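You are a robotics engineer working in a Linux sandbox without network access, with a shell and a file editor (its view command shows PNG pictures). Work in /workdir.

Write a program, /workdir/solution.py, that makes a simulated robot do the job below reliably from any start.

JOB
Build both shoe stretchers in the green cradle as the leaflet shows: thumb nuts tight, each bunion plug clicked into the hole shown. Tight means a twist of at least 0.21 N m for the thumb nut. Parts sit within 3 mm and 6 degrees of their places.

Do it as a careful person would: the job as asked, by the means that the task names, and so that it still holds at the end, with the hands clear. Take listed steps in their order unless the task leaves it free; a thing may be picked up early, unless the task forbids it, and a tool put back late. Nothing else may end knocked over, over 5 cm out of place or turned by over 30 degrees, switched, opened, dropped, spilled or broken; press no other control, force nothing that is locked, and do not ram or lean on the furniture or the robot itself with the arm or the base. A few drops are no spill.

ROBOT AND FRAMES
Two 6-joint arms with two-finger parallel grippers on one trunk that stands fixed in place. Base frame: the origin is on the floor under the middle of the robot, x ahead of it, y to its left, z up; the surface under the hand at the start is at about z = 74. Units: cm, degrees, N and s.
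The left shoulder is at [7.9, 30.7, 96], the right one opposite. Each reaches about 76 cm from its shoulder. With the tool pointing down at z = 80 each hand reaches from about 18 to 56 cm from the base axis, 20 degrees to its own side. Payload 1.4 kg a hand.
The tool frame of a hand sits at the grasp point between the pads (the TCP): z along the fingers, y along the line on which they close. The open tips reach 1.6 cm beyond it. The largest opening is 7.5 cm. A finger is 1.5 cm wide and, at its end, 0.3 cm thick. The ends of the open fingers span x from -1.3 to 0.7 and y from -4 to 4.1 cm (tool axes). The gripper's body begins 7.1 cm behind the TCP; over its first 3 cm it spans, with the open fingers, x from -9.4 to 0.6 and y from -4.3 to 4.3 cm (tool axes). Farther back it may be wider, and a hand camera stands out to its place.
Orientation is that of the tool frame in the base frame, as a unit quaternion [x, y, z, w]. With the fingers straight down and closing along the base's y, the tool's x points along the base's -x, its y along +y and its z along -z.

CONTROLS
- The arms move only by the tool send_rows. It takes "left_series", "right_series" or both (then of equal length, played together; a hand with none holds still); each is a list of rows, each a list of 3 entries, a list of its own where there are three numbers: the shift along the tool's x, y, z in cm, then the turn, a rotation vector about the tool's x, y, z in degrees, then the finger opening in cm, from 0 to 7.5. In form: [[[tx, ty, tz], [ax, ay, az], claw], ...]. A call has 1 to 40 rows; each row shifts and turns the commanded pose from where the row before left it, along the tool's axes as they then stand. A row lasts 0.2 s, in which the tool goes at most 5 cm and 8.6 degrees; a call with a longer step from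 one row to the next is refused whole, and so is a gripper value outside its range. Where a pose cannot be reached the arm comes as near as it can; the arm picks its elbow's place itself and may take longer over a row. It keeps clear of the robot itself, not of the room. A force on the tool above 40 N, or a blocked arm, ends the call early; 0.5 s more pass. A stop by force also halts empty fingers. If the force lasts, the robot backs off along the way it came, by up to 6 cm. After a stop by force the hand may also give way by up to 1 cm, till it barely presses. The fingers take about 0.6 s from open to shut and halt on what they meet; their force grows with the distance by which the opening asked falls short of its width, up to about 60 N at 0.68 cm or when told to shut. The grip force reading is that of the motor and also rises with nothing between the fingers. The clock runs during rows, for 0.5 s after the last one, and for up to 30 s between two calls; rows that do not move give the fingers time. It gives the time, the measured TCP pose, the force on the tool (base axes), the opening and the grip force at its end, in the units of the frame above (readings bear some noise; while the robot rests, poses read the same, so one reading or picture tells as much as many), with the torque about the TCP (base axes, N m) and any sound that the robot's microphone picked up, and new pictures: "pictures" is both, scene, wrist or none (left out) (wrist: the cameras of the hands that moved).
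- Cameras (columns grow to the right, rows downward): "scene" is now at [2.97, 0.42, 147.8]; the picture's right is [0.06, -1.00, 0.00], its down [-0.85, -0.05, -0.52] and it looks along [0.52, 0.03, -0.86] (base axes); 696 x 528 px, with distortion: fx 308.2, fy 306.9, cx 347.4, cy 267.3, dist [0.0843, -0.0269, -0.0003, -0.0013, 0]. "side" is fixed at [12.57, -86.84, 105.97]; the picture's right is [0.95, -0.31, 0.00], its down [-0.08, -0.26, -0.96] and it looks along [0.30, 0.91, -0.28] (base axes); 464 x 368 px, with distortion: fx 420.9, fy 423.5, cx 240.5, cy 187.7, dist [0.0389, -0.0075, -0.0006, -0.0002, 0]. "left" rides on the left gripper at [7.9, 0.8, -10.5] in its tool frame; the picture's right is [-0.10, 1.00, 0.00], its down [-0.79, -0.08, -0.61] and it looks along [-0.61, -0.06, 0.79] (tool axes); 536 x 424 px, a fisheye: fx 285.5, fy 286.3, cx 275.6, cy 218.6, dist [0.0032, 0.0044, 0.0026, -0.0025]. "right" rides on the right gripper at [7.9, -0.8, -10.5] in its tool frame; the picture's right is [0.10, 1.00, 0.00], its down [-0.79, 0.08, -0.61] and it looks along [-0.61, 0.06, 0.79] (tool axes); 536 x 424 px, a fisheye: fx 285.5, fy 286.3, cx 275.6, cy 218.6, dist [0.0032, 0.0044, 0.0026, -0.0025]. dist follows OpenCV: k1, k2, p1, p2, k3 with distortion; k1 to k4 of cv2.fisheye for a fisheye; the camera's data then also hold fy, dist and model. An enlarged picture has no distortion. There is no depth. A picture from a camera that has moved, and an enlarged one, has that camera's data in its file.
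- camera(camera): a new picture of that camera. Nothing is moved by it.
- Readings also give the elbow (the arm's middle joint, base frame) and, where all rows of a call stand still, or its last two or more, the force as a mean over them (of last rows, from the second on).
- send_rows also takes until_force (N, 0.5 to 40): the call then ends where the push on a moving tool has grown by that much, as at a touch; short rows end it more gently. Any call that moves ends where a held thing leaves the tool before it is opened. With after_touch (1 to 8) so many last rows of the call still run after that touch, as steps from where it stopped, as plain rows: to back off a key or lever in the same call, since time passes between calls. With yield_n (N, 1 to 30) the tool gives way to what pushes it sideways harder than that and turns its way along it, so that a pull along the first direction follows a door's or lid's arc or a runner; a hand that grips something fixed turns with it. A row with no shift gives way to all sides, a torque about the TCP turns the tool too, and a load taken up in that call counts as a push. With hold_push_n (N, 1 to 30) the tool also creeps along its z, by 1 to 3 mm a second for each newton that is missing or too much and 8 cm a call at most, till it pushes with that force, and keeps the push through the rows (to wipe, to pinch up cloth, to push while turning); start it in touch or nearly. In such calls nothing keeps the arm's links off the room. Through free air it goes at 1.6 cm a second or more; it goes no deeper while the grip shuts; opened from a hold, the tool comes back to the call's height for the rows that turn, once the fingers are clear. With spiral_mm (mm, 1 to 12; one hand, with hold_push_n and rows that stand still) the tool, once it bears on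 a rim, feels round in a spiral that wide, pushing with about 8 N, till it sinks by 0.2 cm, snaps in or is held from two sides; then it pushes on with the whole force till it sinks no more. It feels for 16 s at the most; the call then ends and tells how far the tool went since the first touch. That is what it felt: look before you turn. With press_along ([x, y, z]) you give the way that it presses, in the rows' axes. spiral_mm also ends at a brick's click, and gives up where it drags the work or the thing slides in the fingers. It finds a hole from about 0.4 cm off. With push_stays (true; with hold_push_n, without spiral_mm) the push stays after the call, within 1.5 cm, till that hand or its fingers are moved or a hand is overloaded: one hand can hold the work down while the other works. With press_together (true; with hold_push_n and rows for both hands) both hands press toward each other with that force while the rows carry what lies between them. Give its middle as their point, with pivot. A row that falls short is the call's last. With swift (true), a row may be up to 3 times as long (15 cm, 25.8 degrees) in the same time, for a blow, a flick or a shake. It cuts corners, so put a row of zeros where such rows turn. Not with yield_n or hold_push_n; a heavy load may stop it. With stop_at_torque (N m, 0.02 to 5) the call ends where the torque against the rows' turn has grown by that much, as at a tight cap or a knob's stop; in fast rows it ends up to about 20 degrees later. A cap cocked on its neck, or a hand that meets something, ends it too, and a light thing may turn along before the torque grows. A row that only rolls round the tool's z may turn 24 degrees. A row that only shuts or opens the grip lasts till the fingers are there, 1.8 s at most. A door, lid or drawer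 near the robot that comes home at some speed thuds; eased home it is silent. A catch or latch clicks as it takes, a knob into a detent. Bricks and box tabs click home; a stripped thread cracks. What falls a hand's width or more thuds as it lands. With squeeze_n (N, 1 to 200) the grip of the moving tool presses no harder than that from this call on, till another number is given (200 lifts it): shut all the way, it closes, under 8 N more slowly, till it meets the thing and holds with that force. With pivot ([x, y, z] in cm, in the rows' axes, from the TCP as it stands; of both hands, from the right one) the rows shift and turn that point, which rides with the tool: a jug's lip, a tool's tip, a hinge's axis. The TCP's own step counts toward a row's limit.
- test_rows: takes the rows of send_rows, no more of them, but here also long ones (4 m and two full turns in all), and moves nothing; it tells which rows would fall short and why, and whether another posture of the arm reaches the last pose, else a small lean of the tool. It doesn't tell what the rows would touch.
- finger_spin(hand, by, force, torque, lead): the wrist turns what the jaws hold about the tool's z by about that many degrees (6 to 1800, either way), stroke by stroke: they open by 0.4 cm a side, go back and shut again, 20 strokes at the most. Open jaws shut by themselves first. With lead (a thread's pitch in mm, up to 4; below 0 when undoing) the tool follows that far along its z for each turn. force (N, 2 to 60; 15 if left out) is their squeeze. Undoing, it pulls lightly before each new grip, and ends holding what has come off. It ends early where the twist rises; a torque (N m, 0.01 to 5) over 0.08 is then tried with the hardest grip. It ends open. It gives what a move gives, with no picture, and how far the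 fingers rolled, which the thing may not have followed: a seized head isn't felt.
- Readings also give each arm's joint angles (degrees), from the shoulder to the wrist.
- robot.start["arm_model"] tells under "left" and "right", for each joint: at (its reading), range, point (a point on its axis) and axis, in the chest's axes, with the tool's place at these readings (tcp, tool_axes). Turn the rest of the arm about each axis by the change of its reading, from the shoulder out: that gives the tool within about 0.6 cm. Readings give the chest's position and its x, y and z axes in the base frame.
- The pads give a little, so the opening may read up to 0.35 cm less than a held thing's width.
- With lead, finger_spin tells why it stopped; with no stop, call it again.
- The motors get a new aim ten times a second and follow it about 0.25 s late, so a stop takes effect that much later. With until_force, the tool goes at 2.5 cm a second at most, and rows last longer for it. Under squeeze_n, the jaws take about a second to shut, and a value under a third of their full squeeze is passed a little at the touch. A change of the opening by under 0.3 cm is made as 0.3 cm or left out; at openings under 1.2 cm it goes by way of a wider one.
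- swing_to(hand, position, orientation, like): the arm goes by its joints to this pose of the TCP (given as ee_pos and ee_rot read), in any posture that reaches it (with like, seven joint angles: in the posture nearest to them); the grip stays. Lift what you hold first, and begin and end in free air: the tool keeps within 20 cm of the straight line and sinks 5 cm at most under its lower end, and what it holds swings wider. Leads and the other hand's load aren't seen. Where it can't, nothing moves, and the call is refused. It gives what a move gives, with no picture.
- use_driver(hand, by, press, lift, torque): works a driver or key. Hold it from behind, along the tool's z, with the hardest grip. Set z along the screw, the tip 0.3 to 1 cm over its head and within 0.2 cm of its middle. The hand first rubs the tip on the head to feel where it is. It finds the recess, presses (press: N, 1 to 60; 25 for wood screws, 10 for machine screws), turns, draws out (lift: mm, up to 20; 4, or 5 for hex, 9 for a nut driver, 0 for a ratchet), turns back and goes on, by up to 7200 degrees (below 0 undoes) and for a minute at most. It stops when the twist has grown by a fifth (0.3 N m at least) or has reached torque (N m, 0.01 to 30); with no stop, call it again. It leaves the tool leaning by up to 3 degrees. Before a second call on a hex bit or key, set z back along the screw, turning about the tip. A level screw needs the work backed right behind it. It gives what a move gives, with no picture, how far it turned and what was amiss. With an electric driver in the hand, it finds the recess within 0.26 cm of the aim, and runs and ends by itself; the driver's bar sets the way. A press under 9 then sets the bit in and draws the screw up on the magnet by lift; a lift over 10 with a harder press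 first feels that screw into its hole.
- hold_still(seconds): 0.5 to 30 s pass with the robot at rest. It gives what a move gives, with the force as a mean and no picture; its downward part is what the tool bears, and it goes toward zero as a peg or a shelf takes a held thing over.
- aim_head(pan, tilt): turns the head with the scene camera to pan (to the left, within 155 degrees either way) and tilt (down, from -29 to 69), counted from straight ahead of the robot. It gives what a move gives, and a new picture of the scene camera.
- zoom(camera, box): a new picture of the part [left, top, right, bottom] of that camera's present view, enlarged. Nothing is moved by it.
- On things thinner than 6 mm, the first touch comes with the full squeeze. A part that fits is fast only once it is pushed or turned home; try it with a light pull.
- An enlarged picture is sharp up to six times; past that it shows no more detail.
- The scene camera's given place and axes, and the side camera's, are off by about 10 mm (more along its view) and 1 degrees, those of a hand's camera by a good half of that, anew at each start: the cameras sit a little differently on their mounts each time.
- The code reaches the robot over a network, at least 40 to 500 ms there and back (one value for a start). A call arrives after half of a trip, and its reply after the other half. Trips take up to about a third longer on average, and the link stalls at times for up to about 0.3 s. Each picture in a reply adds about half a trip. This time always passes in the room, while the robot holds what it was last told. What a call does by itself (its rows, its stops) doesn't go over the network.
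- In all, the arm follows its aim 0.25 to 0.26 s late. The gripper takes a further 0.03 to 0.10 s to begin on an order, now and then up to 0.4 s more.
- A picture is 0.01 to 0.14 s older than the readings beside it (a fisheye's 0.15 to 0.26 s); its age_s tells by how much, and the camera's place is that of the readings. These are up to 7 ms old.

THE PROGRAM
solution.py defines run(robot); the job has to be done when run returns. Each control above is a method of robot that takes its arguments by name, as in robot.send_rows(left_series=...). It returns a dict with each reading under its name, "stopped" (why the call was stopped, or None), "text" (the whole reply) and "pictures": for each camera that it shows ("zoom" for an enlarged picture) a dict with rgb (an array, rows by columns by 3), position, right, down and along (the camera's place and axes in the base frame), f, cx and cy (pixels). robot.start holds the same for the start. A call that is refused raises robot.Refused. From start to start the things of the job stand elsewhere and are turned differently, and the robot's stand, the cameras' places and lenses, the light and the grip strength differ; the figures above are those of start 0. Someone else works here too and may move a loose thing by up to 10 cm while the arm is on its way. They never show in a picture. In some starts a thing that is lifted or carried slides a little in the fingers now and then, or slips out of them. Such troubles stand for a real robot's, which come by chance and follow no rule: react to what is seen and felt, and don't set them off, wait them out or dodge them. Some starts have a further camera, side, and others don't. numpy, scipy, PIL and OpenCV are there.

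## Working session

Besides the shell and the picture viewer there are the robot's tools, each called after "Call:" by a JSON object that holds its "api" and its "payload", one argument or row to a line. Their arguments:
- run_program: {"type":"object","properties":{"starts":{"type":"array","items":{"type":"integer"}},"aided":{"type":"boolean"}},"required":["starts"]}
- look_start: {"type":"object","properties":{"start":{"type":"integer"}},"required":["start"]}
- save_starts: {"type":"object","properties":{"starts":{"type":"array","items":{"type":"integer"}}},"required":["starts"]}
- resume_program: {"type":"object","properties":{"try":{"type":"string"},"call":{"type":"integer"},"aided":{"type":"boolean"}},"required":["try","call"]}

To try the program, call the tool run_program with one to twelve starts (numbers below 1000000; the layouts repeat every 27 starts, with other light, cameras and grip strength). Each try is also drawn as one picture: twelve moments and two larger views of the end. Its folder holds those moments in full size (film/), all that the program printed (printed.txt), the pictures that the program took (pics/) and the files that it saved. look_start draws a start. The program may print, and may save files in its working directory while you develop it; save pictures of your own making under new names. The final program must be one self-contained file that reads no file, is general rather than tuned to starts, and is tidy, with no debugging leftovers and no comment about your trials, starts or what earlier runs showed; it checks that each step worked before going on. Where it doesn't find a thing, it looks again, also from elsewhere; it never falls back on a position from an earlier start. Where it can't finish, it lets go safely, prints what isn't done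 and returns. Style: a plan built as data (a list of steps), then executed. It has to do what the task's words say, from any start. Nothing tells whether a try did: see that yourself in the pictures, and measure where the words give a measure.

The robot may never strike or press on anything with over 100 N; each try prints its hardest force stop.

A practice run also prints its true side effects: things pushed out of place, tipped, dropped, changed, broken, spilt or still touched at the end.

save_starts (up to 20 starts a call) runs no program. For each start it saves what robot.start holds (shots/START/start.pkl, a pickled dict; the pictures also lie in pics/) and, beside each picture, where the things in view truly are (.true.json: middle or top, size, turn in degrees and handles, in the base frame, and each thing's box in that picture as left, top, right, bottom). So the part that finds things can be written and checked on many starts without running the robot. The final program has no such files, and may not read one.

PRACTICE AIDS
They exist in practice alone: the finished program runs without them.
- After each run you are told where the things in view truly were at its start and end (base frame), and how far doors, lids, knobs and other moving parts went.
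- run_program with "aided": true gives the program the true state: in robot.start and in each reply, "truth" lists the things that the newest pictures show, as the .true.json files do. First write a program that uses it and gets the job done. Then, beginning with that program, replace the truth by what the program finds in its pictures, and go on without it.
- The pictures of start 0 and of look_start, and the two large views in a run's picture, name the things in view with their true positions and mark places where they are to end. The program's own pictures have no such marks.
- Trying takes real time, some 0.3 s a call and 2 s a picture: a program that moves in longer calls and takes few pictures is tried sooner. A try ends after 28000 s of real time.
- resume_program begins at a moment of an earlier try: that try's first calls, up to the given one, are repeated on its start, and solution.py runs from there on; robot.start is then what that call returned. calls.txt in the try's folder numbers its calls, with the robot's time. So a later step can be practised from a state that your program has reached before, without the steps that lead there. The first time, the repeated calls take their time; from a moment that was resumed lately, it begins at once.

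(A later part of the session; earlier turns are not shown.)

```bash
cd /workdir && cat p/60_scene.py
```

```text
# ---------------------------------------------------------------------------------- the scene

TABLE_TOP = 74.                                         # in the robot's base frame
WORK_AREA = (-22.5, 34., -58., 48.)                     # where loose parts can lie
NEIGHBOURS = [((9.5, 60, -90, -50), 1.5), ((8, 60, -90, -75), 14.)]     # the things of the job next door
PLATFORM = ((-20, 16.8, -42, 42), 90.5)                 # under the shoulders, in the robot's base frame
GOOD_MATCH = 0.42
RESTING, SEATED = doubt(0.03, 0, 0, 0.3), doubt(0.08, 0, 0, 0.8)     # how far a part may creep, and sit from its place


class Part(Body):
    """A part that has been seen. It is loose, or held, or seated at its home, which is its place in the job."""

    def __init__(self, kind, T, cov):
        super().__init__(kind.shape, T, cov)
        self.kind, self.tried = kind, []
        self.home = self.grip = self.grasp = self.in_hand = self.origin = None

    @property
    def seated(self):
        return self.home is not None

    @property
    def middle(self):
        return apply(self.T, self.shape.middle)

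    @property
    def anchor(self):
        return apply(self.T, self.kind.anchor)

    def fade(self, keep=0.75):
        """Lets earlier pictures count for less before a new one is taken in. A seated part is drawn to its home."""
        if self.seated:
            back = between(self.T, self.kind.nearest(self.home, self.T)) * (1, 1, 0, 0, 0, 1)
            self.T, self.cov = nudge(self.T, (1 - keep) * back), keep ** 2 * self.cov + (1 - keep ** 2) * SEATED
        else:
            self.cov = self.cov + RESTING

    def repeats(self, other, view):
        """Whether this part overlaps another, or is that one taken to be at another distance from the camera."""
        eye = view.T[:3, 3]
        if self.kind.colour == other.kind.colour and np.linalg.norm(np.cross(other.anchor - eye, unit(self.anchor - eye))) < 1.1:
            return True
        return (other.shape.distance(apply(inverse(other.T) @ self.T, self.kind.hull)) < 0).mean() > 0.08

    def take_up(self, tool, grip):
        """Notes how the part comes to sit in the hand, whose pads centre and square it as they shut."""
        T = self.kind.nearest(inverse(tool) @ self.T, inverse(grip.tool))
        R = pointing(T[:3, :3] @ grip.tool[:3, 1], Y) @ T[:3, :3]
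        self.grip, self.origin = grip, tool @ T
        self.grasp = self.in_hand = pose(R, apply(T, grip.middle) * (1, 0, 1) - R @ grip.middle)

    def play(self, tool, slide, twist):
        """The covariance of the held part's pose, if it can slide and twist so much between the pads."""
        A = carry(apply(self.T, self.grip.middle), self.T[:3, 3]) @ np.kron(np.eye(2), tool[:3, :3])
        return A @ np.diag(np.r_[slide, 0.05, slide, twist * DEG * np.array([0.6, 1, 0.6])] ** 2) @ A.T


def rectangle(x0, x1, y0, y1, z):
    return np.array([(x0, y0, z), (x1, y0, z), (x1, y1, z), (x0, y1, z)], float)


class Relief:
    """The height of whatever stands at each place, in several maps that are grown by a margin."""
    MARGINS = (0., 0.12, 0.27, 0.45, 0.7, 1., 1.4)
    ORIGIN, SCALE = np.array([-62., -95.]), 10

    def __init__(self, pieces, layers=len(MARGINS)):
        self.maps = np.full((layers, 1250, 1750), TABLE, np.float32)
        for piece in sorted(pieces, key=lambda piece: piece[:, 2].max()):
            rim = cv2.convexHull(np.round(self.cell(piece)[:, ::-1] * 8).astype(np.int32))
            for margin, layer in zip(self.MARGINS, self.maps):
                cv2.fillConvexPoly(layer, rim, float(piece[:, 2].max()), shift=3)
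                if margin:
                    cv2.polylines(layer, [rim], True, float(piece[:, 2].max()), int(round(2 * margin * self.SCALE)), shift=3)

    def cell(self, points):
        return (points[..., :2] - self.ORIGIN) * self.SCALE

    def height(self, points, layer=0):
        cell = np.clip(self.cell(points) + 0.5, 0, np.array(self.maps.shape[1:]) - 1).astype(int)
        return self.maps[layer, cell[..., 0], cell[..., 1]]

    def crowding(self, tools, opening, side):
        """A cost for how close a hand comes to things at each of these poses; infinite where it touches."""
        if len(tools) > 1500:
            halves = [np.array_split(np.broadcast_to(a, (len(tools), *np.shape(a)[1:])), 2) for a in (tools, opening, side)]
            return np.concatenate([self.crowding(*half) for half in zip(*halves)])
        points = hand(opening, side).astype(np.float32) @ np.swapaxes(tools[:, :3, :3], 1, 2).astype(np.float32)
        points += tools[:, None, :3, 3]
        layer, above = np.array([3, 4, 6])[HAND_GRAIN], np.array([0.08, 0.3, 0.5])[HAND_GRAIN]
        cost, near = np.zeros(len(tools)), np.arange(len(tools))
        for less, price in enumerate((0.7, 3.2, 9, np.inf)):
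            close = (points[..., 2] < self.height(points, layer - less) + above * (2.2 - 0.6 * less)).any(1)
            points, near = points[close], near[close]
            cost[near] = price
        return cost


def pieces_of(body):
    return [apply(body.T, piece) for piece in body.shape.pieces]


def board_tones(view):
    """The picture's tones, less those of the bare board in it."""
    if not hasattr(view, 'tones'):
        spots = np.array([(x, side * y, 0.) for x in range(-16, 17, 2) for y in range(14, 38, 2) for side in (1, -1)])
        spots = spots[view.inside(view.project(spots))]
        spots = spots[view.clear(spots, [])]
        view.tones = tones(view.rgb)
        view.tones -= np.median(sample(view.tones, view.project(spots)[None])[0], 0) if len(spots) > 8 else (0.15, 0.32, 5.)
    return view.tones


def coloured(view, colour):
    """Where in the picture a thing of this colour may be."""
    red, yellow, light = np.moveaxis(board_tones(view), 2, 0)
    if colour == 'beech':
        edges = np.hypot(cv2.Sobel(light, -1, 1, 0), cv2.Sobel(light, -1, 0, 1)) > 0.3
        wood = (np.abs(red - 0.04) < 0.13) & (np.abs(yellow) < 0.22)
        size = max(3, int(3 * view.focal[0] / view.T[2, 3]))
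        return cv2.blur((edges & wood).astype(np.float32), (size, size)) * cv2.blur(wood.astype(np.float32), (5, 5)) > 0.02
    return {'blue': (red < -0.4) & (yellow < -0.55), 'black': (light < -0.7) & (yellow < -0.12) & (np.abs(red + 0.14) < 0.2),
            'brass': (yellow > 0.25) & (red < 0.3), 'cedar': (red > 0.24) & (yellow < 0.4), 'paper': light > -0.3}[colour]


def edge_maps(view, materials, size, known):
    """For each material and each of twelve directions: how well an edge within size pixels suits.

    The edges of the known parts do not count.
    """
    F = board_tones(view)
    gain = np.full(F.shape, 0.4, np.float32)
    for line in map(view.outline, known):
        u, v = np.round(line.pixels[view.clear(line.points, known)]).astype(int).T
        gain[v, u] = 0
    gain = cv2.erode(gain, np.ones((5, 5)))
    dx, dy = cv2.Sobel(F, -1, 1, 0) * gain, cv2.Sobel(F, -1, 0, 1) * gain
    maps = []
    for material in materials:
        weights = np.array(CONTRAST[material], np.float32)
        gx, gy = -dx @ weights[:3], -dy @ weights[:3]
        for a in np.arange(12) * np.pi / 6:
            c, s = np.float32(np.cos(a)), np.float32(np.sin(a))
            suit = c * gx + s * gy - 0.7 * np.abs(c * gy - s * gx)
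            suit += weights[3] * (np.abs(c * dx[..., 2] + s * dy[..., 2]) - 0.7 * np.abs(c * dy[..., 2] - s * dx[..., 2]))
            maps.append(cv2.blur(cv2.dilate(np.clip(suit - 0.05, 0, 0.5), np.ones((size, size))), (size, size)))
    return np.reshape(maps, (len(materials), 12, *F.shape[:2]))


def likely_poses(view, shape, anchor, rotations, seeds, spacing, count, known=()):
    """Of all these rotations with the anchor at any of the seeds, the few whose outline suits the picture best."""
    materials = sorted({*shape.material, 'crease'})
    size = int(1.5 * spacing * view.focal[0] / np.linalg.norm(seeds.mean(0) - view.T[:3, 3])) | 1
    maps, found = edge_maps(view, materials, size, known), []
    tiles = np.unique(np.floor(seeds[:, :2] / 14), axis=0, return_inverse=True)[1].ravel()
    for tile in range(tiles.max() + 1):
        here = seeds[tiles == tile]
        middle = here[np.argmin(np.linalg.norm(here - here.mean(0), axis=1))]
        for R in rotations:
            line = view.outline(Body(shape, pose(R, middle - R @ anchor)))
            if len(line.points) < 8:
                continue
            points, _, normals, kinds = [column[::len(line.points) // 90 + 1] for column in line]
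            pixels = view.project(points - middle + here[:, None])
            inside = view.inside(pixels)
            u, v = np.moveaxis(np.where(inside[..., None], pixels + 0.5, 0).astype(int), 2, 0)
            way = np.round(np.arctan2(normals[:, 1], normals[:, 0]) * 6 / np.pi).astype(int) % 12
            scores = (maps[np.searchsorted(materials, kinds), way, v, u] * inside).mean(1)
            found += [(scores[k], pose(R, here[k] - R @ anchor)) for k in np.argsort(-scores)[:4]]
    chosen = []
    for _, T in sorted(found, key=lambda item: -item[0]):
        gaps = [(np.linalg.norm(apply(T, anchor) - apply(U, anchor)), np.linalg.norm(T[:3, :3] - U[:3, :3])) for U in chosen]
        near = [turned for gap, turned in gaps if gap < 1.6]
        if len(near) < 3 and all(turned > 0.8 for turned in near):
            chosen.append(T)
            if len(chosen) == count:
                break
    return chosen


def silhouette_test(view, middle):
    """Learns the colours of a round part and its surroundings. Gives a test of how much of it a body covers."""
    patch = np.stack(np.meshgrid(*[np.linspace(-2.3, 2.3, 47)] * 2), -1)
    centre, scale = view.project(middle), view.focal[0] / np.linalg.norm(middle - view.T[:3, 3])
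    F, r = tones(sample(view.rgb, centre + patch * scale)) * (1, 1, 0.45), np.linalg.norm(patch, axis=-1)
    own, other = [np.sort(np.linalg.norm(F[:, :, None] - F[where][::3], axis=-1), -1)[..., :4].mean(-1)
                  for where in (r < 0.55, r > 2.)]
    likeness = np.clip(2 * (other - own) / (other + own + 0.02), -1, 1)

    def cover(body):
        mask = np.zeros((188, 188), np.uint8)
        for piece in pieces_of(body):
            corners = (view.project(piece) - centre) / scale * 40 + 93.5
            cv2.fillConvexPoly(mask, cv2.convexHull(np.round(corners * 8).astype(np.int32)), 255, shift=3)
        return (cv2.resize(mask, (47, 47), interpolation=cv2.INTER_AREA) * likeness).sum() / 25500
    return cover


class Scene:
    """What is known of the bench and of the parts on it."""

    def __init__(self, to_bench):
        self.bench, self.leaflet, self.parts, self.mistakes = Body(BENCH, np.eye(4)), None, [], []
        self.level()
        self.fixed = pieces_of(self.bench) + [rectangle(*box, top) for box, top in NEIGHBOURS]
        self.fixed.append(apply(to_bench, rectangle(*PLATFORM[0], PLATFORM[1])))

    def bodies(self):
        return [self.bench, *self.parts]

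    def level(self):
        """Works out the ground that loose parts can lie on: the bench and what is seated on it."""
        firm = [self.bench, *[part for part in self.parts if part.seated]]
        self.ground = Relief([piece for body in firm for piece in pieces_of(body)], 1)

    def relief(self, without=None):
        sheet = [apply(self.leaflet.T, rectangle(x, x + 1, -21.2, 21.2, 0.4)) for x in range(30)] if self.leaflet else []
        return Relief(self.fixed + sheet + [piece for part in self.parts if part is not without for piece in pieces_of(part)])

    def find_leaflet(self, view):
        seeds = np.array([(x, y, TABLE) for x in np.arange(18, 34, 1.) for y in np.arange(-22, 22, 1.)])
        rotations = turn(np.arange(-16, 17, 2)[:, None] * DEG * Z) @ turn(-63.5 * DEG * Y)
        sheets = [Body(LEAFLET, T, doubt(0.6, 0.1, 0.7, 2)) for T in likely_poses(view, LEAFLET, np.zeros(3), rotations, seeds, 1., 4)]
        for sheet in sheets:
            align([view], [sheet])
        self.leaflet = max(sheets, key=lambda sheet: sheet.match)

    def others(self, part):
        return [body for body in (*self.bodies(), self.leaflet) if body is not part]

    def lay(self, part, views):
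        """Sets a part flat on the ground if the pictures bear that out, which makes its pose surer."""
        kind, R = part.kind, part.T[:3, :3]
        if kind.round:
            return self.orient(part, views)
        up = max((rest[2] for rest in kind.rests), key=lambda up: up @ R[2])
        flat = pointing(R @ up) @ R
        floor = self.ground.height(part.middle)
        trial = Part(kind, pose(flat, part.middle - flat @ kind.shape.middle), doubt(0.1, 0.01, 0.2, 4))
        trial.T[2, 3] = floor + kind.height(flat)
        corners = apply(trial.T, kind.hull)
        if (R @ up)[2] > np.cos(25 * DEG) and (corners[:, 2] - self.ground.height(corners)).min() > -0.3:
            align(views, [trial], self.others(part))
            if trial.match > part.match - 0.025:
                part.T, part.cov, part.match = trial.T, trial.cov, trial.match

    def orient(self, part, views):
        """Works out which way a round part points, trying how it can rest on the ground or lean on something.

        Returns by how much the answer beats the best one that differs from it.
        """
        kind, middle, others = part.kind, part.anchor, self.others(part)
        ring = middle + rectangle(-0.7, 0.7, -0.7, 0.7, 0.2)
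        views = [view for view in views if view.inside(view.project(ring)).all() and view.clear(ring, others[1:]).all()]
        views = sorted(views, key=lambda view: -np.linalg.norm(middle - view.T[:3, 3]) / view.focal[0])[-4:]
        tests, ranked = [silhouette_test(view, middle) for view in views], []

        def gap(T):
            corners = apply(T, kind.shape.corners)
            return (corners[:, 2] - self.ground.height(corners)).min()

        def fit(trial):
            scores = []
            for view, cover in zip(views, tests):
                trial.cov = trial.cov + doubt(0.13, 0, 0, 0)
                align([view], [trial], others)
                scores.append((trial.match, cover(trial)))
            trial.match, covered = np.mean(scores, 0)
            return trial.match + 0.4 * covered - np.clip(0.6 * abs(gap(trial.T)) - 0.1, 0, 0.25)

        leaning = [pointing(np.array(up)) for up in tilts(20, 55, 90, 125, 160)]
        for k, rest in enumerate(kind.rests + leaning if views else []):
            resting, trials = k < len(kind.rests), []
            for R in spins(360 if abs(rest[2, 2]) > 0.999 else 30) @ rest:
                T = pose(R, middle - R @ kind.anchor)
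                if not resting:
                    trials.append(Part(kind, T, doubt(0.2, 0.2, 12, 12)))
                elif abs(gap(T)) < 0.6:
                    trials.append(Part(kind, shift(0, 0, -gap(T)) @ T, doubt(0.2, 0.02, 1, 15)))
            trials.sort(key=lambda trial: -sum(cover(trial) for cover in tests))
            ranked += [(fit(trial) + 0.1 * resting + 0.04 * (k == 0), trial) for trial in trials[:12 if resting else 2]]
        if not ranked:
            return 0
        score, best = max(ranked, key=lambda item: item[0])
        part.T, part.cov, part.match, part.shown = best.T, best.cov, best.match, best.shown
        return score - max([other for other, trial in ranked if trial.T[:3, 2] @ best.T[:3, 2] < 0.9], default=0)

    def candidates(self, kind, view, views, unusual):
        """Parts of this kind that show in the view and are not known yet, each fitted to all the views."""
        mask, spacing = coloured(view, kind.colour), 0.35 if kind.round else 0.7
        x0, x1, y0, y1 = WORK_AREA
        grid = np.stack(np.meshgrid(np.arange(x0, x1, spacing), np.arange(y0, y1, spacing), 0.), -1).reshape(-1, 3)
        rests = kind.rests if kind.round else kind.rests[1:] if unusual else kind.rests[:1]
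        hiders = [Body(b.shape, b.T, grow=0.25) for b in self.parts + [self.leaflet] if b]
        anchor_height = np.mean([kind.height(R) + R[2] @ kind.anchor for R in rests])
        seeds = grid + (self.ground.height(grid) + anchor_height)[:, None] * Z
        pixels = view.project(seeds)
        inside = view.inside(pixels)
        seeds, (u, v) = seeds[inside], np.round(pixels[inside]).astype(int).T
        seeds = seeds[cv2.erode(mask.astype(np.uint8), np.ones((3, 3)))[v, u] > 0]
        seeds = seeds[view.clear(seeds, hiders)]
        if len(seeds) < 3:
            return []
        yaws = spins(30 if kind.round else 5 if kind is SPINDLE else 10)
        rotations = [yaw @ R for R in rests for yaw in (yaws[:1] if kind.round and abs(R[2, 2]) > 0.99 else yaws)]
        found = []
        for T in likely_poses(view, kind.shape, kind.anchor, rotations, seeds, spacing, 12 if kind.round else 6, self.parts):
            part = Part(kind, T, doubt(0.3, 0.3, 14, 14) if kind.round else doubt(0.5, 0.25, 3, 4))
            prior = part.cov
            align([view], [part], self.bodies())
            if part.match > 0.7 * GOOD_MATCH:
                part.cov = prior
                align(views, [part], self.bodies())
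                found.append(part)
        return [part for part in found if part.shown > kind.least_shown and part.match > self.match_needed(part)]

    def match_needed(self, part):
        """The match it takes to believe in a new part; more where one like it has turned out not to be."""
        alike = [other for other in self.mistakes if other.kind is part.kind and np.linalg.norm(other.anchor - part.anchor) < 1]
        return (GOOD_MATCH if part.kind is SPINDLE else 0.55) + 0.07 * len(alike)

    def strike_out(self, part):
        self.parts.remove(part)
        self.mistakes.append(part)

    def forget(self, views):
        """Strikes out the loose parts that are no longer where they were, and returns them."""
        gone = []
        for part in [part for part in self.parts if not part.seated]:
            trial = Part(part.kind, part.T, doubt(0.15, 0.1, 1, 1))
            align(views, [trial], self.others(part))
            if trial.shown > part.kind.least_shown and trial.match < 0.8 * GOOD_MATCH:
                gone.append(part)
                self.strike_out(part)
        return gone

    def find(self, wanted, views, unusual=False, fresh=None):
        """Adds parts that the fresh views show, till there are as many of each kind as wanted says."""
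        def lacks(kind):
            return sum(part.kind is kind for part in self.parts) < wanted[kind]

        for view in fresh or views:
            for colour in ('cedar', 'blue', 'brass', 'black', 'beech'):
                found = [part for kind in wanted if kind.colour == colour and lacks(kind) and not (unusual and kind.round)
                         for part in self.candidates(kind, view, views, unusual)]
                for part in sorted(found, key=lambda part: -part.match - 0.02 * part.shape.radius):
                    if lacks(part.kind) and not any(part.repeats(other, view) for other in self.parts):
                        self.lay(part, views)
                        self.parts.append(part)
        return [kind for kind in wanted if lacks(kind)]
```

```bash
cd /workdir && cat p/70_plan.py p/80_job.py
```

```text
# ---------------------------------------------------------------------------------- planning

HOVER = 4.5
MOST_LEAN = 66          # degrees
RELEASE = 0.55          # how much wider than a part the fingers open at its place
ASIDES = ((0., 0.), (0.4, 2.), (-0.4, 2.), (0.85, 7.), (-0.85, 7.))
Leg = namedtuple('Leg', 'arm grip start aside goal final price')


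def strain(arm, tools):
    """A cost for how awkward these tool poses are for the arm; infinite out of reach."""
    slack = np.minimum(*[arm.chain.slack(arm.rough_joints(shift(0, 0, up) @ tools)) for up in (0, HOVER + 1)])
    lean = np.arccos(np.clip(-tools[..., 2, 2], -1, 1)) / DEG
    askew = np.abs(np.arcsin(np.clip(tools[..., 2, 1], -1, 1))) / DEG
    cost = (np.maximum(0, 60 - slack) / 12) ** 2 + (lean / 42) ** 2 + (askew / 12) ** 2
    return np.where((slack > 12) & (lean < MOST_LEAN) & (askew < 32), cost, np.inf)


def blindness(arm, tools, relief):
    """A cost for how poorly the hand's camera sees what lies at the fingertips: at a flat slant, or not at all."""
    eyes, tips = tools[:, :3] @ arm.camera[:, 3], tools[:, :3] @ np.r_[FINGERTIPS, 1]
    way = tips[:, None] + (eyes - tips)[:, None] * np.linspace(0.2, 1, 12)[:, None]
    slant = np.arccos(unit(eyes - tips)[:, 2]) / DEG
    return (np.maximum(0, slant - 50) / 22) ** 2 + 4 * (way[..., 2] < relief.height(way, 4) + 0.5).any(1)


def handling(arm, kind, poses, relief, openings, care, asides=((0., 0.),), tolls=0):
    """For each grip, the least cost of holding the part at one of these poses, that pose, and how far aside to aim.

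    Where a finger has no room, the hand may aim aside at a price: the part then gives way as the fingers shut.
    """
    tools = poses[:, None] @ kind.tools
    base = strain(arm, tools) + [g.cost for g in kind.grips] + tolls
    some = np.isfinite(base)
    base[some] += care * blindness(arm, tools[some], relief)
    cost, aim, openings = np.full(base.shape, np.inf), np.zeros(base.shape), np.broadcast_to(openings, base.shape)
    for aside, price in asides:
        some, new = base + price < np.minimum(cost, cost.min() + 25), np.full(base.shape, np.inf)
        new[some] = base[some] + price + relief.crowding(tools[some] @ shift(0, aside, 0), openings[some], arm.side)
        aim, cost = np.where(new < cost, aside, aim), np.minimum(new, cost)
    best = cost.argmin(0)
    return cost.min(0), poses[best], aim[best, np.arange(len(best))]


def picking(arm, part, relief):
    """What handling tells for taking a part up from where it lies.

    A round part that is hard to get at may be taken askew, at a price: it swings round as the fingers shut.
    """
    kind, pivot = part.kind, shift(*part.anchor)
    widths, openings = np.array([(g.width, g.opening) for g in kind.grips]).T
    for roll, yaw, enough in ((0, 0, 12), (0, 45, 30), (30, 45, 0)):
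        skews = np.array([(a, 0, b) for a in range(-roll, roll + 1, 15) for b in range(-yaw, yaw + 1, 15)])
        poses = (pivot @ pose(turn(skews * DEG)) @ inverse(pivot))[:, None] @ kind.alike(part.T)
        tolls = np.repeat(np.linalg.norm(skews, axis=1), poses.shape[1])[:, None] / (2.5 * widths)
        found = handling(arm, kind, np.concatenate(poses), relief, openings, 0.3, ASIDES[:3 + 2 * kind.round], tolls)
        if not kind.round or found[0].min() < enough or np.linalg.norm(part.anchor - arm.chain.points[1]) > 77:
            break
    return found


def stages(kind, relief):
    """Poses at which a part can be put down on free ground, and a cost for each.

    The spindle is long and stands on its two ends, so it may slope from the cradle down to the board.
    """
    step, front = (1.5, kind.hull[:, 0] > 0) if kind is SPINDLE else (3, np.zeros(len(kind.hull), bool))
    spots = np.array([(x, side * y, 0.) for x in np.arange(-13.5, 14, step) for y in np.arange(1.5, 37, step) for side in (1, -1)])
    found = []
    for rest in kind.stages:
        heights = kind.hull @ rest[2]
        sole = heights < np.where(front, heights[front].min(initial=9), heights[~front].min()) + 0.1
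        for R in spins(360 if kind.round and rest[2, 2] > 0.99 else 15) @ rest:
            origins = spots - R @ kind.shape.middle
            points = origins[:, None] + kind.hull @ R.T
            origins[:, 2] = (relief.height(points, -2 if kind is SPINDLE else -1) - heights).max(1)
            floors = relief.height(points[:, sole])
            firm = (floors > -0.02) & (floors < (0.02 if kind.round else DECK)) & (origins[:, 2:] + heights[sole] < floors + 0.2)
            found.append(pose(R, origins[firm.all(1)]))
    poses = np.concatenate(found)
    if not len(poses):
        raise Trouble(f'found no free ground for the {kind.name}')
    edge = np.minimum(17.8 - np.abs(poses[:, 0, 3]), 10)
    return poses, (4 + 0.1 * (10 - edge)).astype(np.float32)


def stage_costs(arms, kind, variants):
    """The grips that can serve at stages, and for each stage, arm and such grip the least strain and the variant to use."""
    poses, groups = variants[:, 0], []
    for rest in np.unique(np.round(poses[:, 2, :3], 2), axis=0):
        some = np.flatnonzero(np.abs(poses[:, 2, :3] - rest).max(1) < 0.02)
        floor = poses[some[0], 2, 3] - kind.height(poses[some[0], :3, :3])
        for v, T in enumerate(variants[some[0]]):
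            tools = T @ kind.tools
            lowest = (hand(3) @ tools[:, 2, :3].T + tools[:, 2, 3]).min(0)
            usable = (np.abs(tools[:, 2, 1]) < 0.2) & (-tools[:, 2, 2] > np.cos(MOST_LEAN * DEG)) & (lowest > floor + 0.08)
            groups.append((some, v, np.flatnonzero(usable)))
    grips = np.unique([g for _, _, usable in groups for g in usable]).astype(int)
    cost = np.full((len(poses), len(arms), len(grips)), np.inf, np.float32)
    place = np.zeros(cost.shape, np.int8)
    for some, v, usable in groups:
        extra = [kind.grips[g].cost for g in usable]
        for a, arm in enumerate(arms):
            near = some[poses[some, 1, 3] * arm.side > -24]
            for few in np.array_split(near, len(near) // 200 + 1):
                cells = np.ix_(few, [a], np.searchsorted(grips, usable))
                new = (strain(arm, variants[few, v][:, None] @ kind.tools[usable]) + extra)[:, None]
                place[cells], cost[cells] = np.where(new < cost[cells], v, place[cells]), np.minimum(new, cost[cells])
    return grips, cost, place


def cheapest_way(first, cost, tolls, last):
    """For each of up to three stops between the first grip and the last, the stages from the best on; and the price."""
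    onward, holding = [], last
    for _ in range(3):
        onward.append((cost + holding).min((1, 2)) + tolls)
        holding = np.minimum(last, (cost + onward[-1][:, None, None]).min(0))
    way, taking = [], first
    for rest in onward[::-1]:
        through = (cost + taking).min((1, 2)) + rest
        if through.min() >= (taking + last).min():
            break
        way.append(np.argsort(through))
        taking = cost[way[-1][0]]
    return way, (first + holding).min()


def plan(arms, part, goals, relief):
    """The first leg of the cheapest way to get a part to one of the goals, put down between as need be."""
    kind = part.kind
    widths, openings = np.array([(g.width, g.opening) for g in kind.grips]).T
    first, starts, aims = map(np.array, zip(*[picking(arm, part, relief) for arm in arms]))
    last, ends, _ = map(np.array, zip(*[handling(arm, kind, goals, relief, widths + RELEASE, 1.) for arm in arms]))
    for a, g in part.tried:
        first[a, g] += 3
    if not np.isfinite(first).any() or not np.isfinite(last).any():
        raise Trouble(f'neither hand can {"place" if np.isfinite(first).any() else "get at"} the {kind.name}')
    a, g = np.unravel_index(np.argmin(first + last), first.shape)
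    direct = Leg(arms[a], g, starts[a, g], aims[a, g], ends[a, g], True, (first + last)[a, g])
    if direct.price < first.min() + last.min() + 6:
        return direct

    poses, tolls = stages(kind, relief)
    variants = np.array([kind.alike(T, 30 if kind is NUT else 180) for T in poses])
    grips, cost, place = stage_costs(arms, kind, variants)
    first, last, checked = np.float32(first[:, grips]), np.float32(last[:, grips]), np.zeros(len(poses), bool)
    while True:
        way, price = cheapest_way(first, cost, tolls, last)
        if price >= direct.price or all(checked[ranked[0]] for ranked in way):
            break
        for s in {s for ranked in way for s in ranked[~checked[ranked]][:15]}:
            a, k = np.nonzero(np.isfinite(cost[s]))
            tools = variants[s, place[s, a, k]] @ kind.tools[grips[k]]
            cost[s, a, k] += relief.crowding(tools, openings[grips[k]], 1 - 2 * a)
            checked[s] = True
    if way and price < direct.price:
        s = way[0][0]
        a, k = np.unravel_index(np.argmin(cost[s] + first), first.shape)
        return Leg(arms[a], grips[k], starts[a, grips[k]], aims[a, grips[k]], variants[s, place[s, a, k]], False, price)
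    if np.isinf(direct.price):
        raise Trouble(f'found no way to bring the {kind.name} to its place')
    return direct


def next_aim(aims, landings, sight):
    """Where to aim after these misses: at the likeliest spot not yet landed on, less the drift of the landings.

    A place is known least well along the camera's line of sight.
    """
    spots = np.stack(np.meshgrid(*[np.linspace(-0.4, 0.4, 41)] * 2), -1).reshape(-1, 2)
    odds = np.exp(-((spots ** 2).sum(1) - 0.65 * (spots @ unit(sight[:2])) ** 2) / 0.025)
    for landing in landings:
        odds *= 1 - 0.85 * np.exp(-((spots - landing) ** 2).sum(1) / 0.028)
    return spots[np.argmax(odds)] - (np.sum(landings, 0) - np.sum(aims, 0)) / (len(aims) + 1)


def longest_run(arm, tools, relief):
    """Of a ring of tool poses, the most in a row that the arm can follow."""
    q = arm.rough_joints(shift(0, 0, 0.5) @ tools)
    ends = np.minimum(q - arm.chain.limits[:, 0], arm.chain.limits[:, 1] - q).min(-1)
    free = (ends > 12 * DEG) & (arm.chain.slack(q) > 25) & (relief.crowding(shift(0, 0, 0.3) @ tools, 4.2, arm.side) < 5)
    order = np.roll(np.arange(len(tools)), -np.argmin(free))
    runs = np.split(order, np.flatnonzero(~free[order]))
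    return max((run[free[run]] for run in runs), key=len)


def route(arm, goal, relief, claw):
    """Joint angles that take the hand, with what it holds, over everything to the goal's joint angles."""
    points = np.vstack(hand([claw, arm.width], arm.side))
    if arm.held:
        points = np.vstack([points, apply(arm.held.in_hand, arm.held.kind.hull)])
    chain, ends = arm.chain, [arm.q, goal]
    tools = [arm.model(q, arm.play)[0] for q in ends]

    def raised(T, up):
        q = np.clip(arm.rough_joints(shift(0, 0, up) @ T), chain.limits[:, 0] + 4 * DEG, chain.limits[:, 1] - 4 * DEG)
        q[2] = max(q[2], chain.zero[2] + 36 * DEG)
        return q

    def gap(q):
        world = apply(arm.model(q, arm.play)[0], points)
        return (world[:, 2] - relief.height(world, -1)).min()

    def steps(a, b):
        A, B = chain.forward(a)[0], chain.forward(b)[0]
        count = int(max(np.linalg.norm(A[:3, 3] - B[:3, 3]) / 3.5, np.abs(a - b).max() / (6.5 * DEG))) + 1
        return [a + (b - a) * k / count for k in range(1, count + 1)]

    middle = (ends[0] + ends[1]) / 2
    home = np.r_[middle[0], 22 * DEG, 88 * DEG, 58 * DEG, 90 * DEG, middle[5]]
    for detour in ([], [home]):
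        for height in (0, 4, 6.5, 9, 11.5, 14, 18, 23):
            tops = [raised(T, height - T[2, 3]) if height > T[2, 3] + 0.5 else q for T, q in zip(tools, ends)]
            stops = [tops[0], *detour, tops[1]]
            across = [q for a, b in zip(stops, stops[1:]) for q in steps(a, b)]
            if all(gap(q) > min(1.5, gap(tops[0]) - 0.1, gap(tops[1]) - 0.1) and gap(q) > 0.6 for q in across):
                up = steps(ends[0], tops[0]) + tops[:1] if tops[0] is not ends[0] else []
                down = tops[1:] + steps(tops[1], ends[1]) if tops[1] is not ends[1] else []
                return up + across + down
    raise Trouble(f'found no free way for the {arm.name} hand')


def viewpoint(arm, target, distance, relief, slant=0, earlier=()):
    """The easiest tool pose, and its cost, from which the hand's camera sees the target at about this slant.

    It looks across the lines of sight of earlier views.
    """
    R = (spins(15)[:, None] @ turn(np.arange(-30, 50, 10)[:, None] * DEG * -Y) @ DOWN).reshape(-1, 3, 3)
    sight = arm.camera[:3, :3] @ unit(np.array([0, -0.2, 1]))
    tools, rays = pose(R, target - R @ (arm.camera[:3, 3] + distance * sight)), R @ sight
    cost = strain(arm, tools) + relief.crowding(shift(0, 0, -2) @ tools, 7.5, arm.side)
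    cost += ((np.arccos(-rays[:, 2]) / DEG - slant) / (15 if slant else 33)) ** 2
    for view in earlier:
        before = unit(target - view.T[:3, 3])
        cost += 10 * np.exp(5 * (rays @ before - 1)) + 5 * (rays[:, :2] @ before[:2]) ** 2
    way = target + rays[:, None] * np.arange(-8, -1.9, 0.5)[:, None]
    cost += 10 * (way[..., 2] < relief.height(way, 3)).any(1)
    return tools[np.argmin(cost)], cost.min()


# ---------------------------------------------------------------------------------- looking

class Workshop:
    """The robot at the bench: it finds the parts, and moves its hands among them."""

    def __init__(self, robot, wanted):
        self.robot, self.wanted, self.arms = robot, wanted, [Arm(robot, 'left'), Arm(robot, 'right')]
        self.scene, self.head, self.parked, self.close_views = None, None, set(), []

    def park(self, arm):
        """Takes a hand out of the way, beside the bench."""
        if arm not in self.parked:
            goal = arm.chain.solve(arm.to_bench @ pose(DOWN, (24, 54 * arm.side, 98)))
            arm.reset()
            if self.scene:
                arm.follow(route(arm, goal, self.scene.relief(arm.held), arm.claw))
            else:
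                arm.follow(np.linspace(arm.q, goal, 12)[1:])
            self.parked.add(arm)

    def travel(self, arm, T, claw=None):
        """Brings a hand to a pose, over everything in between."""
        self.park(next(other for other in self.arms if other is not arm))
        self.parked.discard(arm)
        claw = arm.claw if claw is None else claw
        arm.reset()
        arm.follow(route(arm, arm.joints(T), self.scene.relief(arm.held), arm.width if arm.held else claw), claw)

    def lift(self, arm, height=HOVER):
        """Raises a hand straight up, as far as it reaches."""
        path = []
        for up in np.linspace(0, height, int(height / 0.8) + 2)[1:]:
            T = shift(0, 0, up) @ arm.tool()
            if arm.chain.slack(arm.rough_joints(T)) < 8:
                break
            path.append(arm.joints(T))
        if path:
            arm.follow(path, free=False)

    def find_bench(self):
        """Finds the green cradle with the head's camera, which sets the bench frame."""
        grid = np.stack(np.meshgrid(np.arange(15, 95, 0.5), np.arange(-60, 60, 0.5), TABLE_TOP - TABLE + DECK), -1)[:, :, 0]
        for pan in (5, 30, -20):
            picture = self.robot.aim_head(pan=pan, tilt=56)['pictures']['scene']
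            view = View(picture)
            pixels = view.project(grid)
            F, inside = sample(tones(view.rgb), pixels), view.inside(pixels)
            red, yellow, _ = np.moveaxis(F - np.median(F[inside], 0), 2, 0)
            green = cv2.morphologyEx(((red < -0.17) & (yellow > -0.2) & inside).astype(np.uint8), cv2.MORPH_OPEN, np.ones((5, 5)))
            _, labels = cv2.connectedComponents(green)
            spots = grid[labels == 1 + np.argmax(np.bincount(labels.ravel(), minlength=2)[1:])]
            if not 550 < len(spots) / 4 < 950:
                continue
            middle, _, angle = cv2.minAreaRect(spots[:, :2].astype(np.float32))
            to_bench = inverse(pose(turn(((angle + 45) % 90 - 45) * DEG * Z), (*middle, TABLE_TOP - TABLE)))
            view, bench = View(picture, to_bench), Body(BENCH, np.eye(4))
            align([view], [bench], eye=Body(None, view.T, doubt(1.2, 1.2, 1, 1.5)))
            if bench.match > 0.3:
                self.scene, self.head = Scene(to_bench), view
                self.scene.find_leaflet(view)
                for arm in self.arms:
                    arm.refer_to(to_bench)
                return
        raise Trouble('the green cradle is not in sight')

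    def head_views(self):
        """Enlarged pictures of both halves of the bench."""
        for arm in self.arms:
            self.park(arm)
        (x0, x1, y0, y1), views = WORK_AREA, []
        for area in ((x0, x1, -3, y1), (x0, x1, y0, 3)):
            box = self.head.box(rectangle(*area, 0))
            views.append(View(self.robot.zoom(camera='scene', box=box)['pictures']['zoom']))
            views[-1].T = self.head.T
        align([self.head, *views], [self.scene.bench], self.scene.parts, Body(None, self.head.T, doubt(0.4, 0.4, 0.4, 0.4)))
        return views

    def look(self, arm, view=None):
        """Corrects the poses of the tool, of what it holds and of all other parts in a picture from the hand."""
        view = view or arm.picture()
        eye, held = Body(None, arm.tool(), arm.tool_cov()), arm.held
        if held:
            held.T, held.cov = eye.T @ held.grasp, held.play(eye.T, 0.08, 1.5)
        shown = [part for part in self.scene.parts if view.inside(view.project(apply(part.T, part.kind.hull))).any()]
        for part in self.scene.parts:
            part.match, part.shown = 0., 0
        for part in shown:
            part.fade()
        align([view], [self.scene.bench, *shown], [self.scene.leaflet], eye, held)
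        arm.learn(eye.T, eye.cov)
        self.close_views = [] if held else [view]
        if held:
            outward = eye.T[:3, 2] - Z
            outward = np.r_[unit(outward - eye.T[:3, 1] * (outward @ eye.T[:3, 1])), 0, 0, 0]
            slid = Part(held.kind, held.T, held.play(eye.T, 0.06 if held.kind.round else 0.3, 6) + 0.16 * np.outer(outward, outward))
            align([view], [slid], self.scene.others(held))
            if slid.match > held.match + 0.07:
                held.T, held.match = slid.T, slid.match
                held.grasp = held.kind.nearest(inverse(eye.T) @ slid.T, held.grasp)
            held.in_hand = held.kind.nearest(inverse(eye.T) @ held.T, held.grasp)
        return view

    def view_of(self, target, distance, slant=0, earlier=(), arms=None, claw=7.5):
        """Takes the better placed hand to where its camera sees the target, from farther off if need be.

        Returns that arm, if there is one.
        """
        relief, target, options = self.scene.relief(), np.array(target, float), []
        for arm in arms or self.arms:
            for farther in (0, 5, 10, 16):
                T, cost = viewpoint(arm, target, distance + farther, relief, slant, earlier)
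                options.append((cost + farther + 1.5 * (arm in self.parked), T, arm))
        cost, T, arm = min(options, key=lambda option: option[0])
        if np.isfinite(cost):
            self.travel(arm, T, claw)
            return arm

    def survey(self):
        """Finds the bench and the parts, and lets each arm learn where its hand truly is."""
        for arm in self.arms:
            self.park(arm)
        self.find_bench()
        views = self.head_views()
        self.scene.find({kind: count for kind, count in self.wanted.items() if not kind.round}, views)
        for arm in self.arms:
            for x, y, distance, claw in ((-3, 16, 34, 7.5), (6, 32, 30, 2.), (-8, 36, 28, 4.)):
                if self.view_of((x, y * arm.side, 0), distance, arms=[arm], claw=claw):
                    view = arm.picture()
                    arm.find_mount(view)
                    views.append(self.look(arm, view))
        self.scene.find(self.wanted, views)

    def search(self, kind):
        """Looks over the whole bench anew, and then from close by, till no part of this kind is missing."""
        views = self.head_views()
        self.scene.forget(views)
        if kind not in self.scene.find(self.wanted, views):
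            return
        for unusual in (False, True):
            for x, y in ((0, -36), (0, 34), (12, 18), (12, -18), (-10, -18), (-10, 18), (0, 0), (20, -40), (20, 36)):
                if kind not in self.scene.find(self.wanted, views, unusual, views[-1:] if len(views) > 2 else views):
                    return
                arm = self.view_of((x, y, 0), 28, 30 * unusual)
                if arm:
                    views.append(self.look(arm))
            views = views[:2]

    def examine(self, part):
        """Looks closely at a round part from several sides, till it is clear which way it points."""
        views = []
        for _ in range(4):
            arm = self.view_of(part.anchor, 19, 50, views)
            if not arm:
                break
            part.cov = doubt(0.25, 0.1, 5, 5)
            views.append(arm.picture(self.look(arm).box(part.anchor + rectangle(-2, 2, -2, 2, 0))))
            if len(views) > 1 and self.scene.orient(part, views) > 0.08:
                break
        self.confirm(part)
        return views

    def confirm(self, part):
        """Gives a part up for lost if the last picture does not show it where it was."""
        if part.shown and part.match < 0.8 * GOOD_MATCH:
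            self.scene.strike_out(part)
            raise Trouble(f'the {part.kind.name} is not where it was')
```

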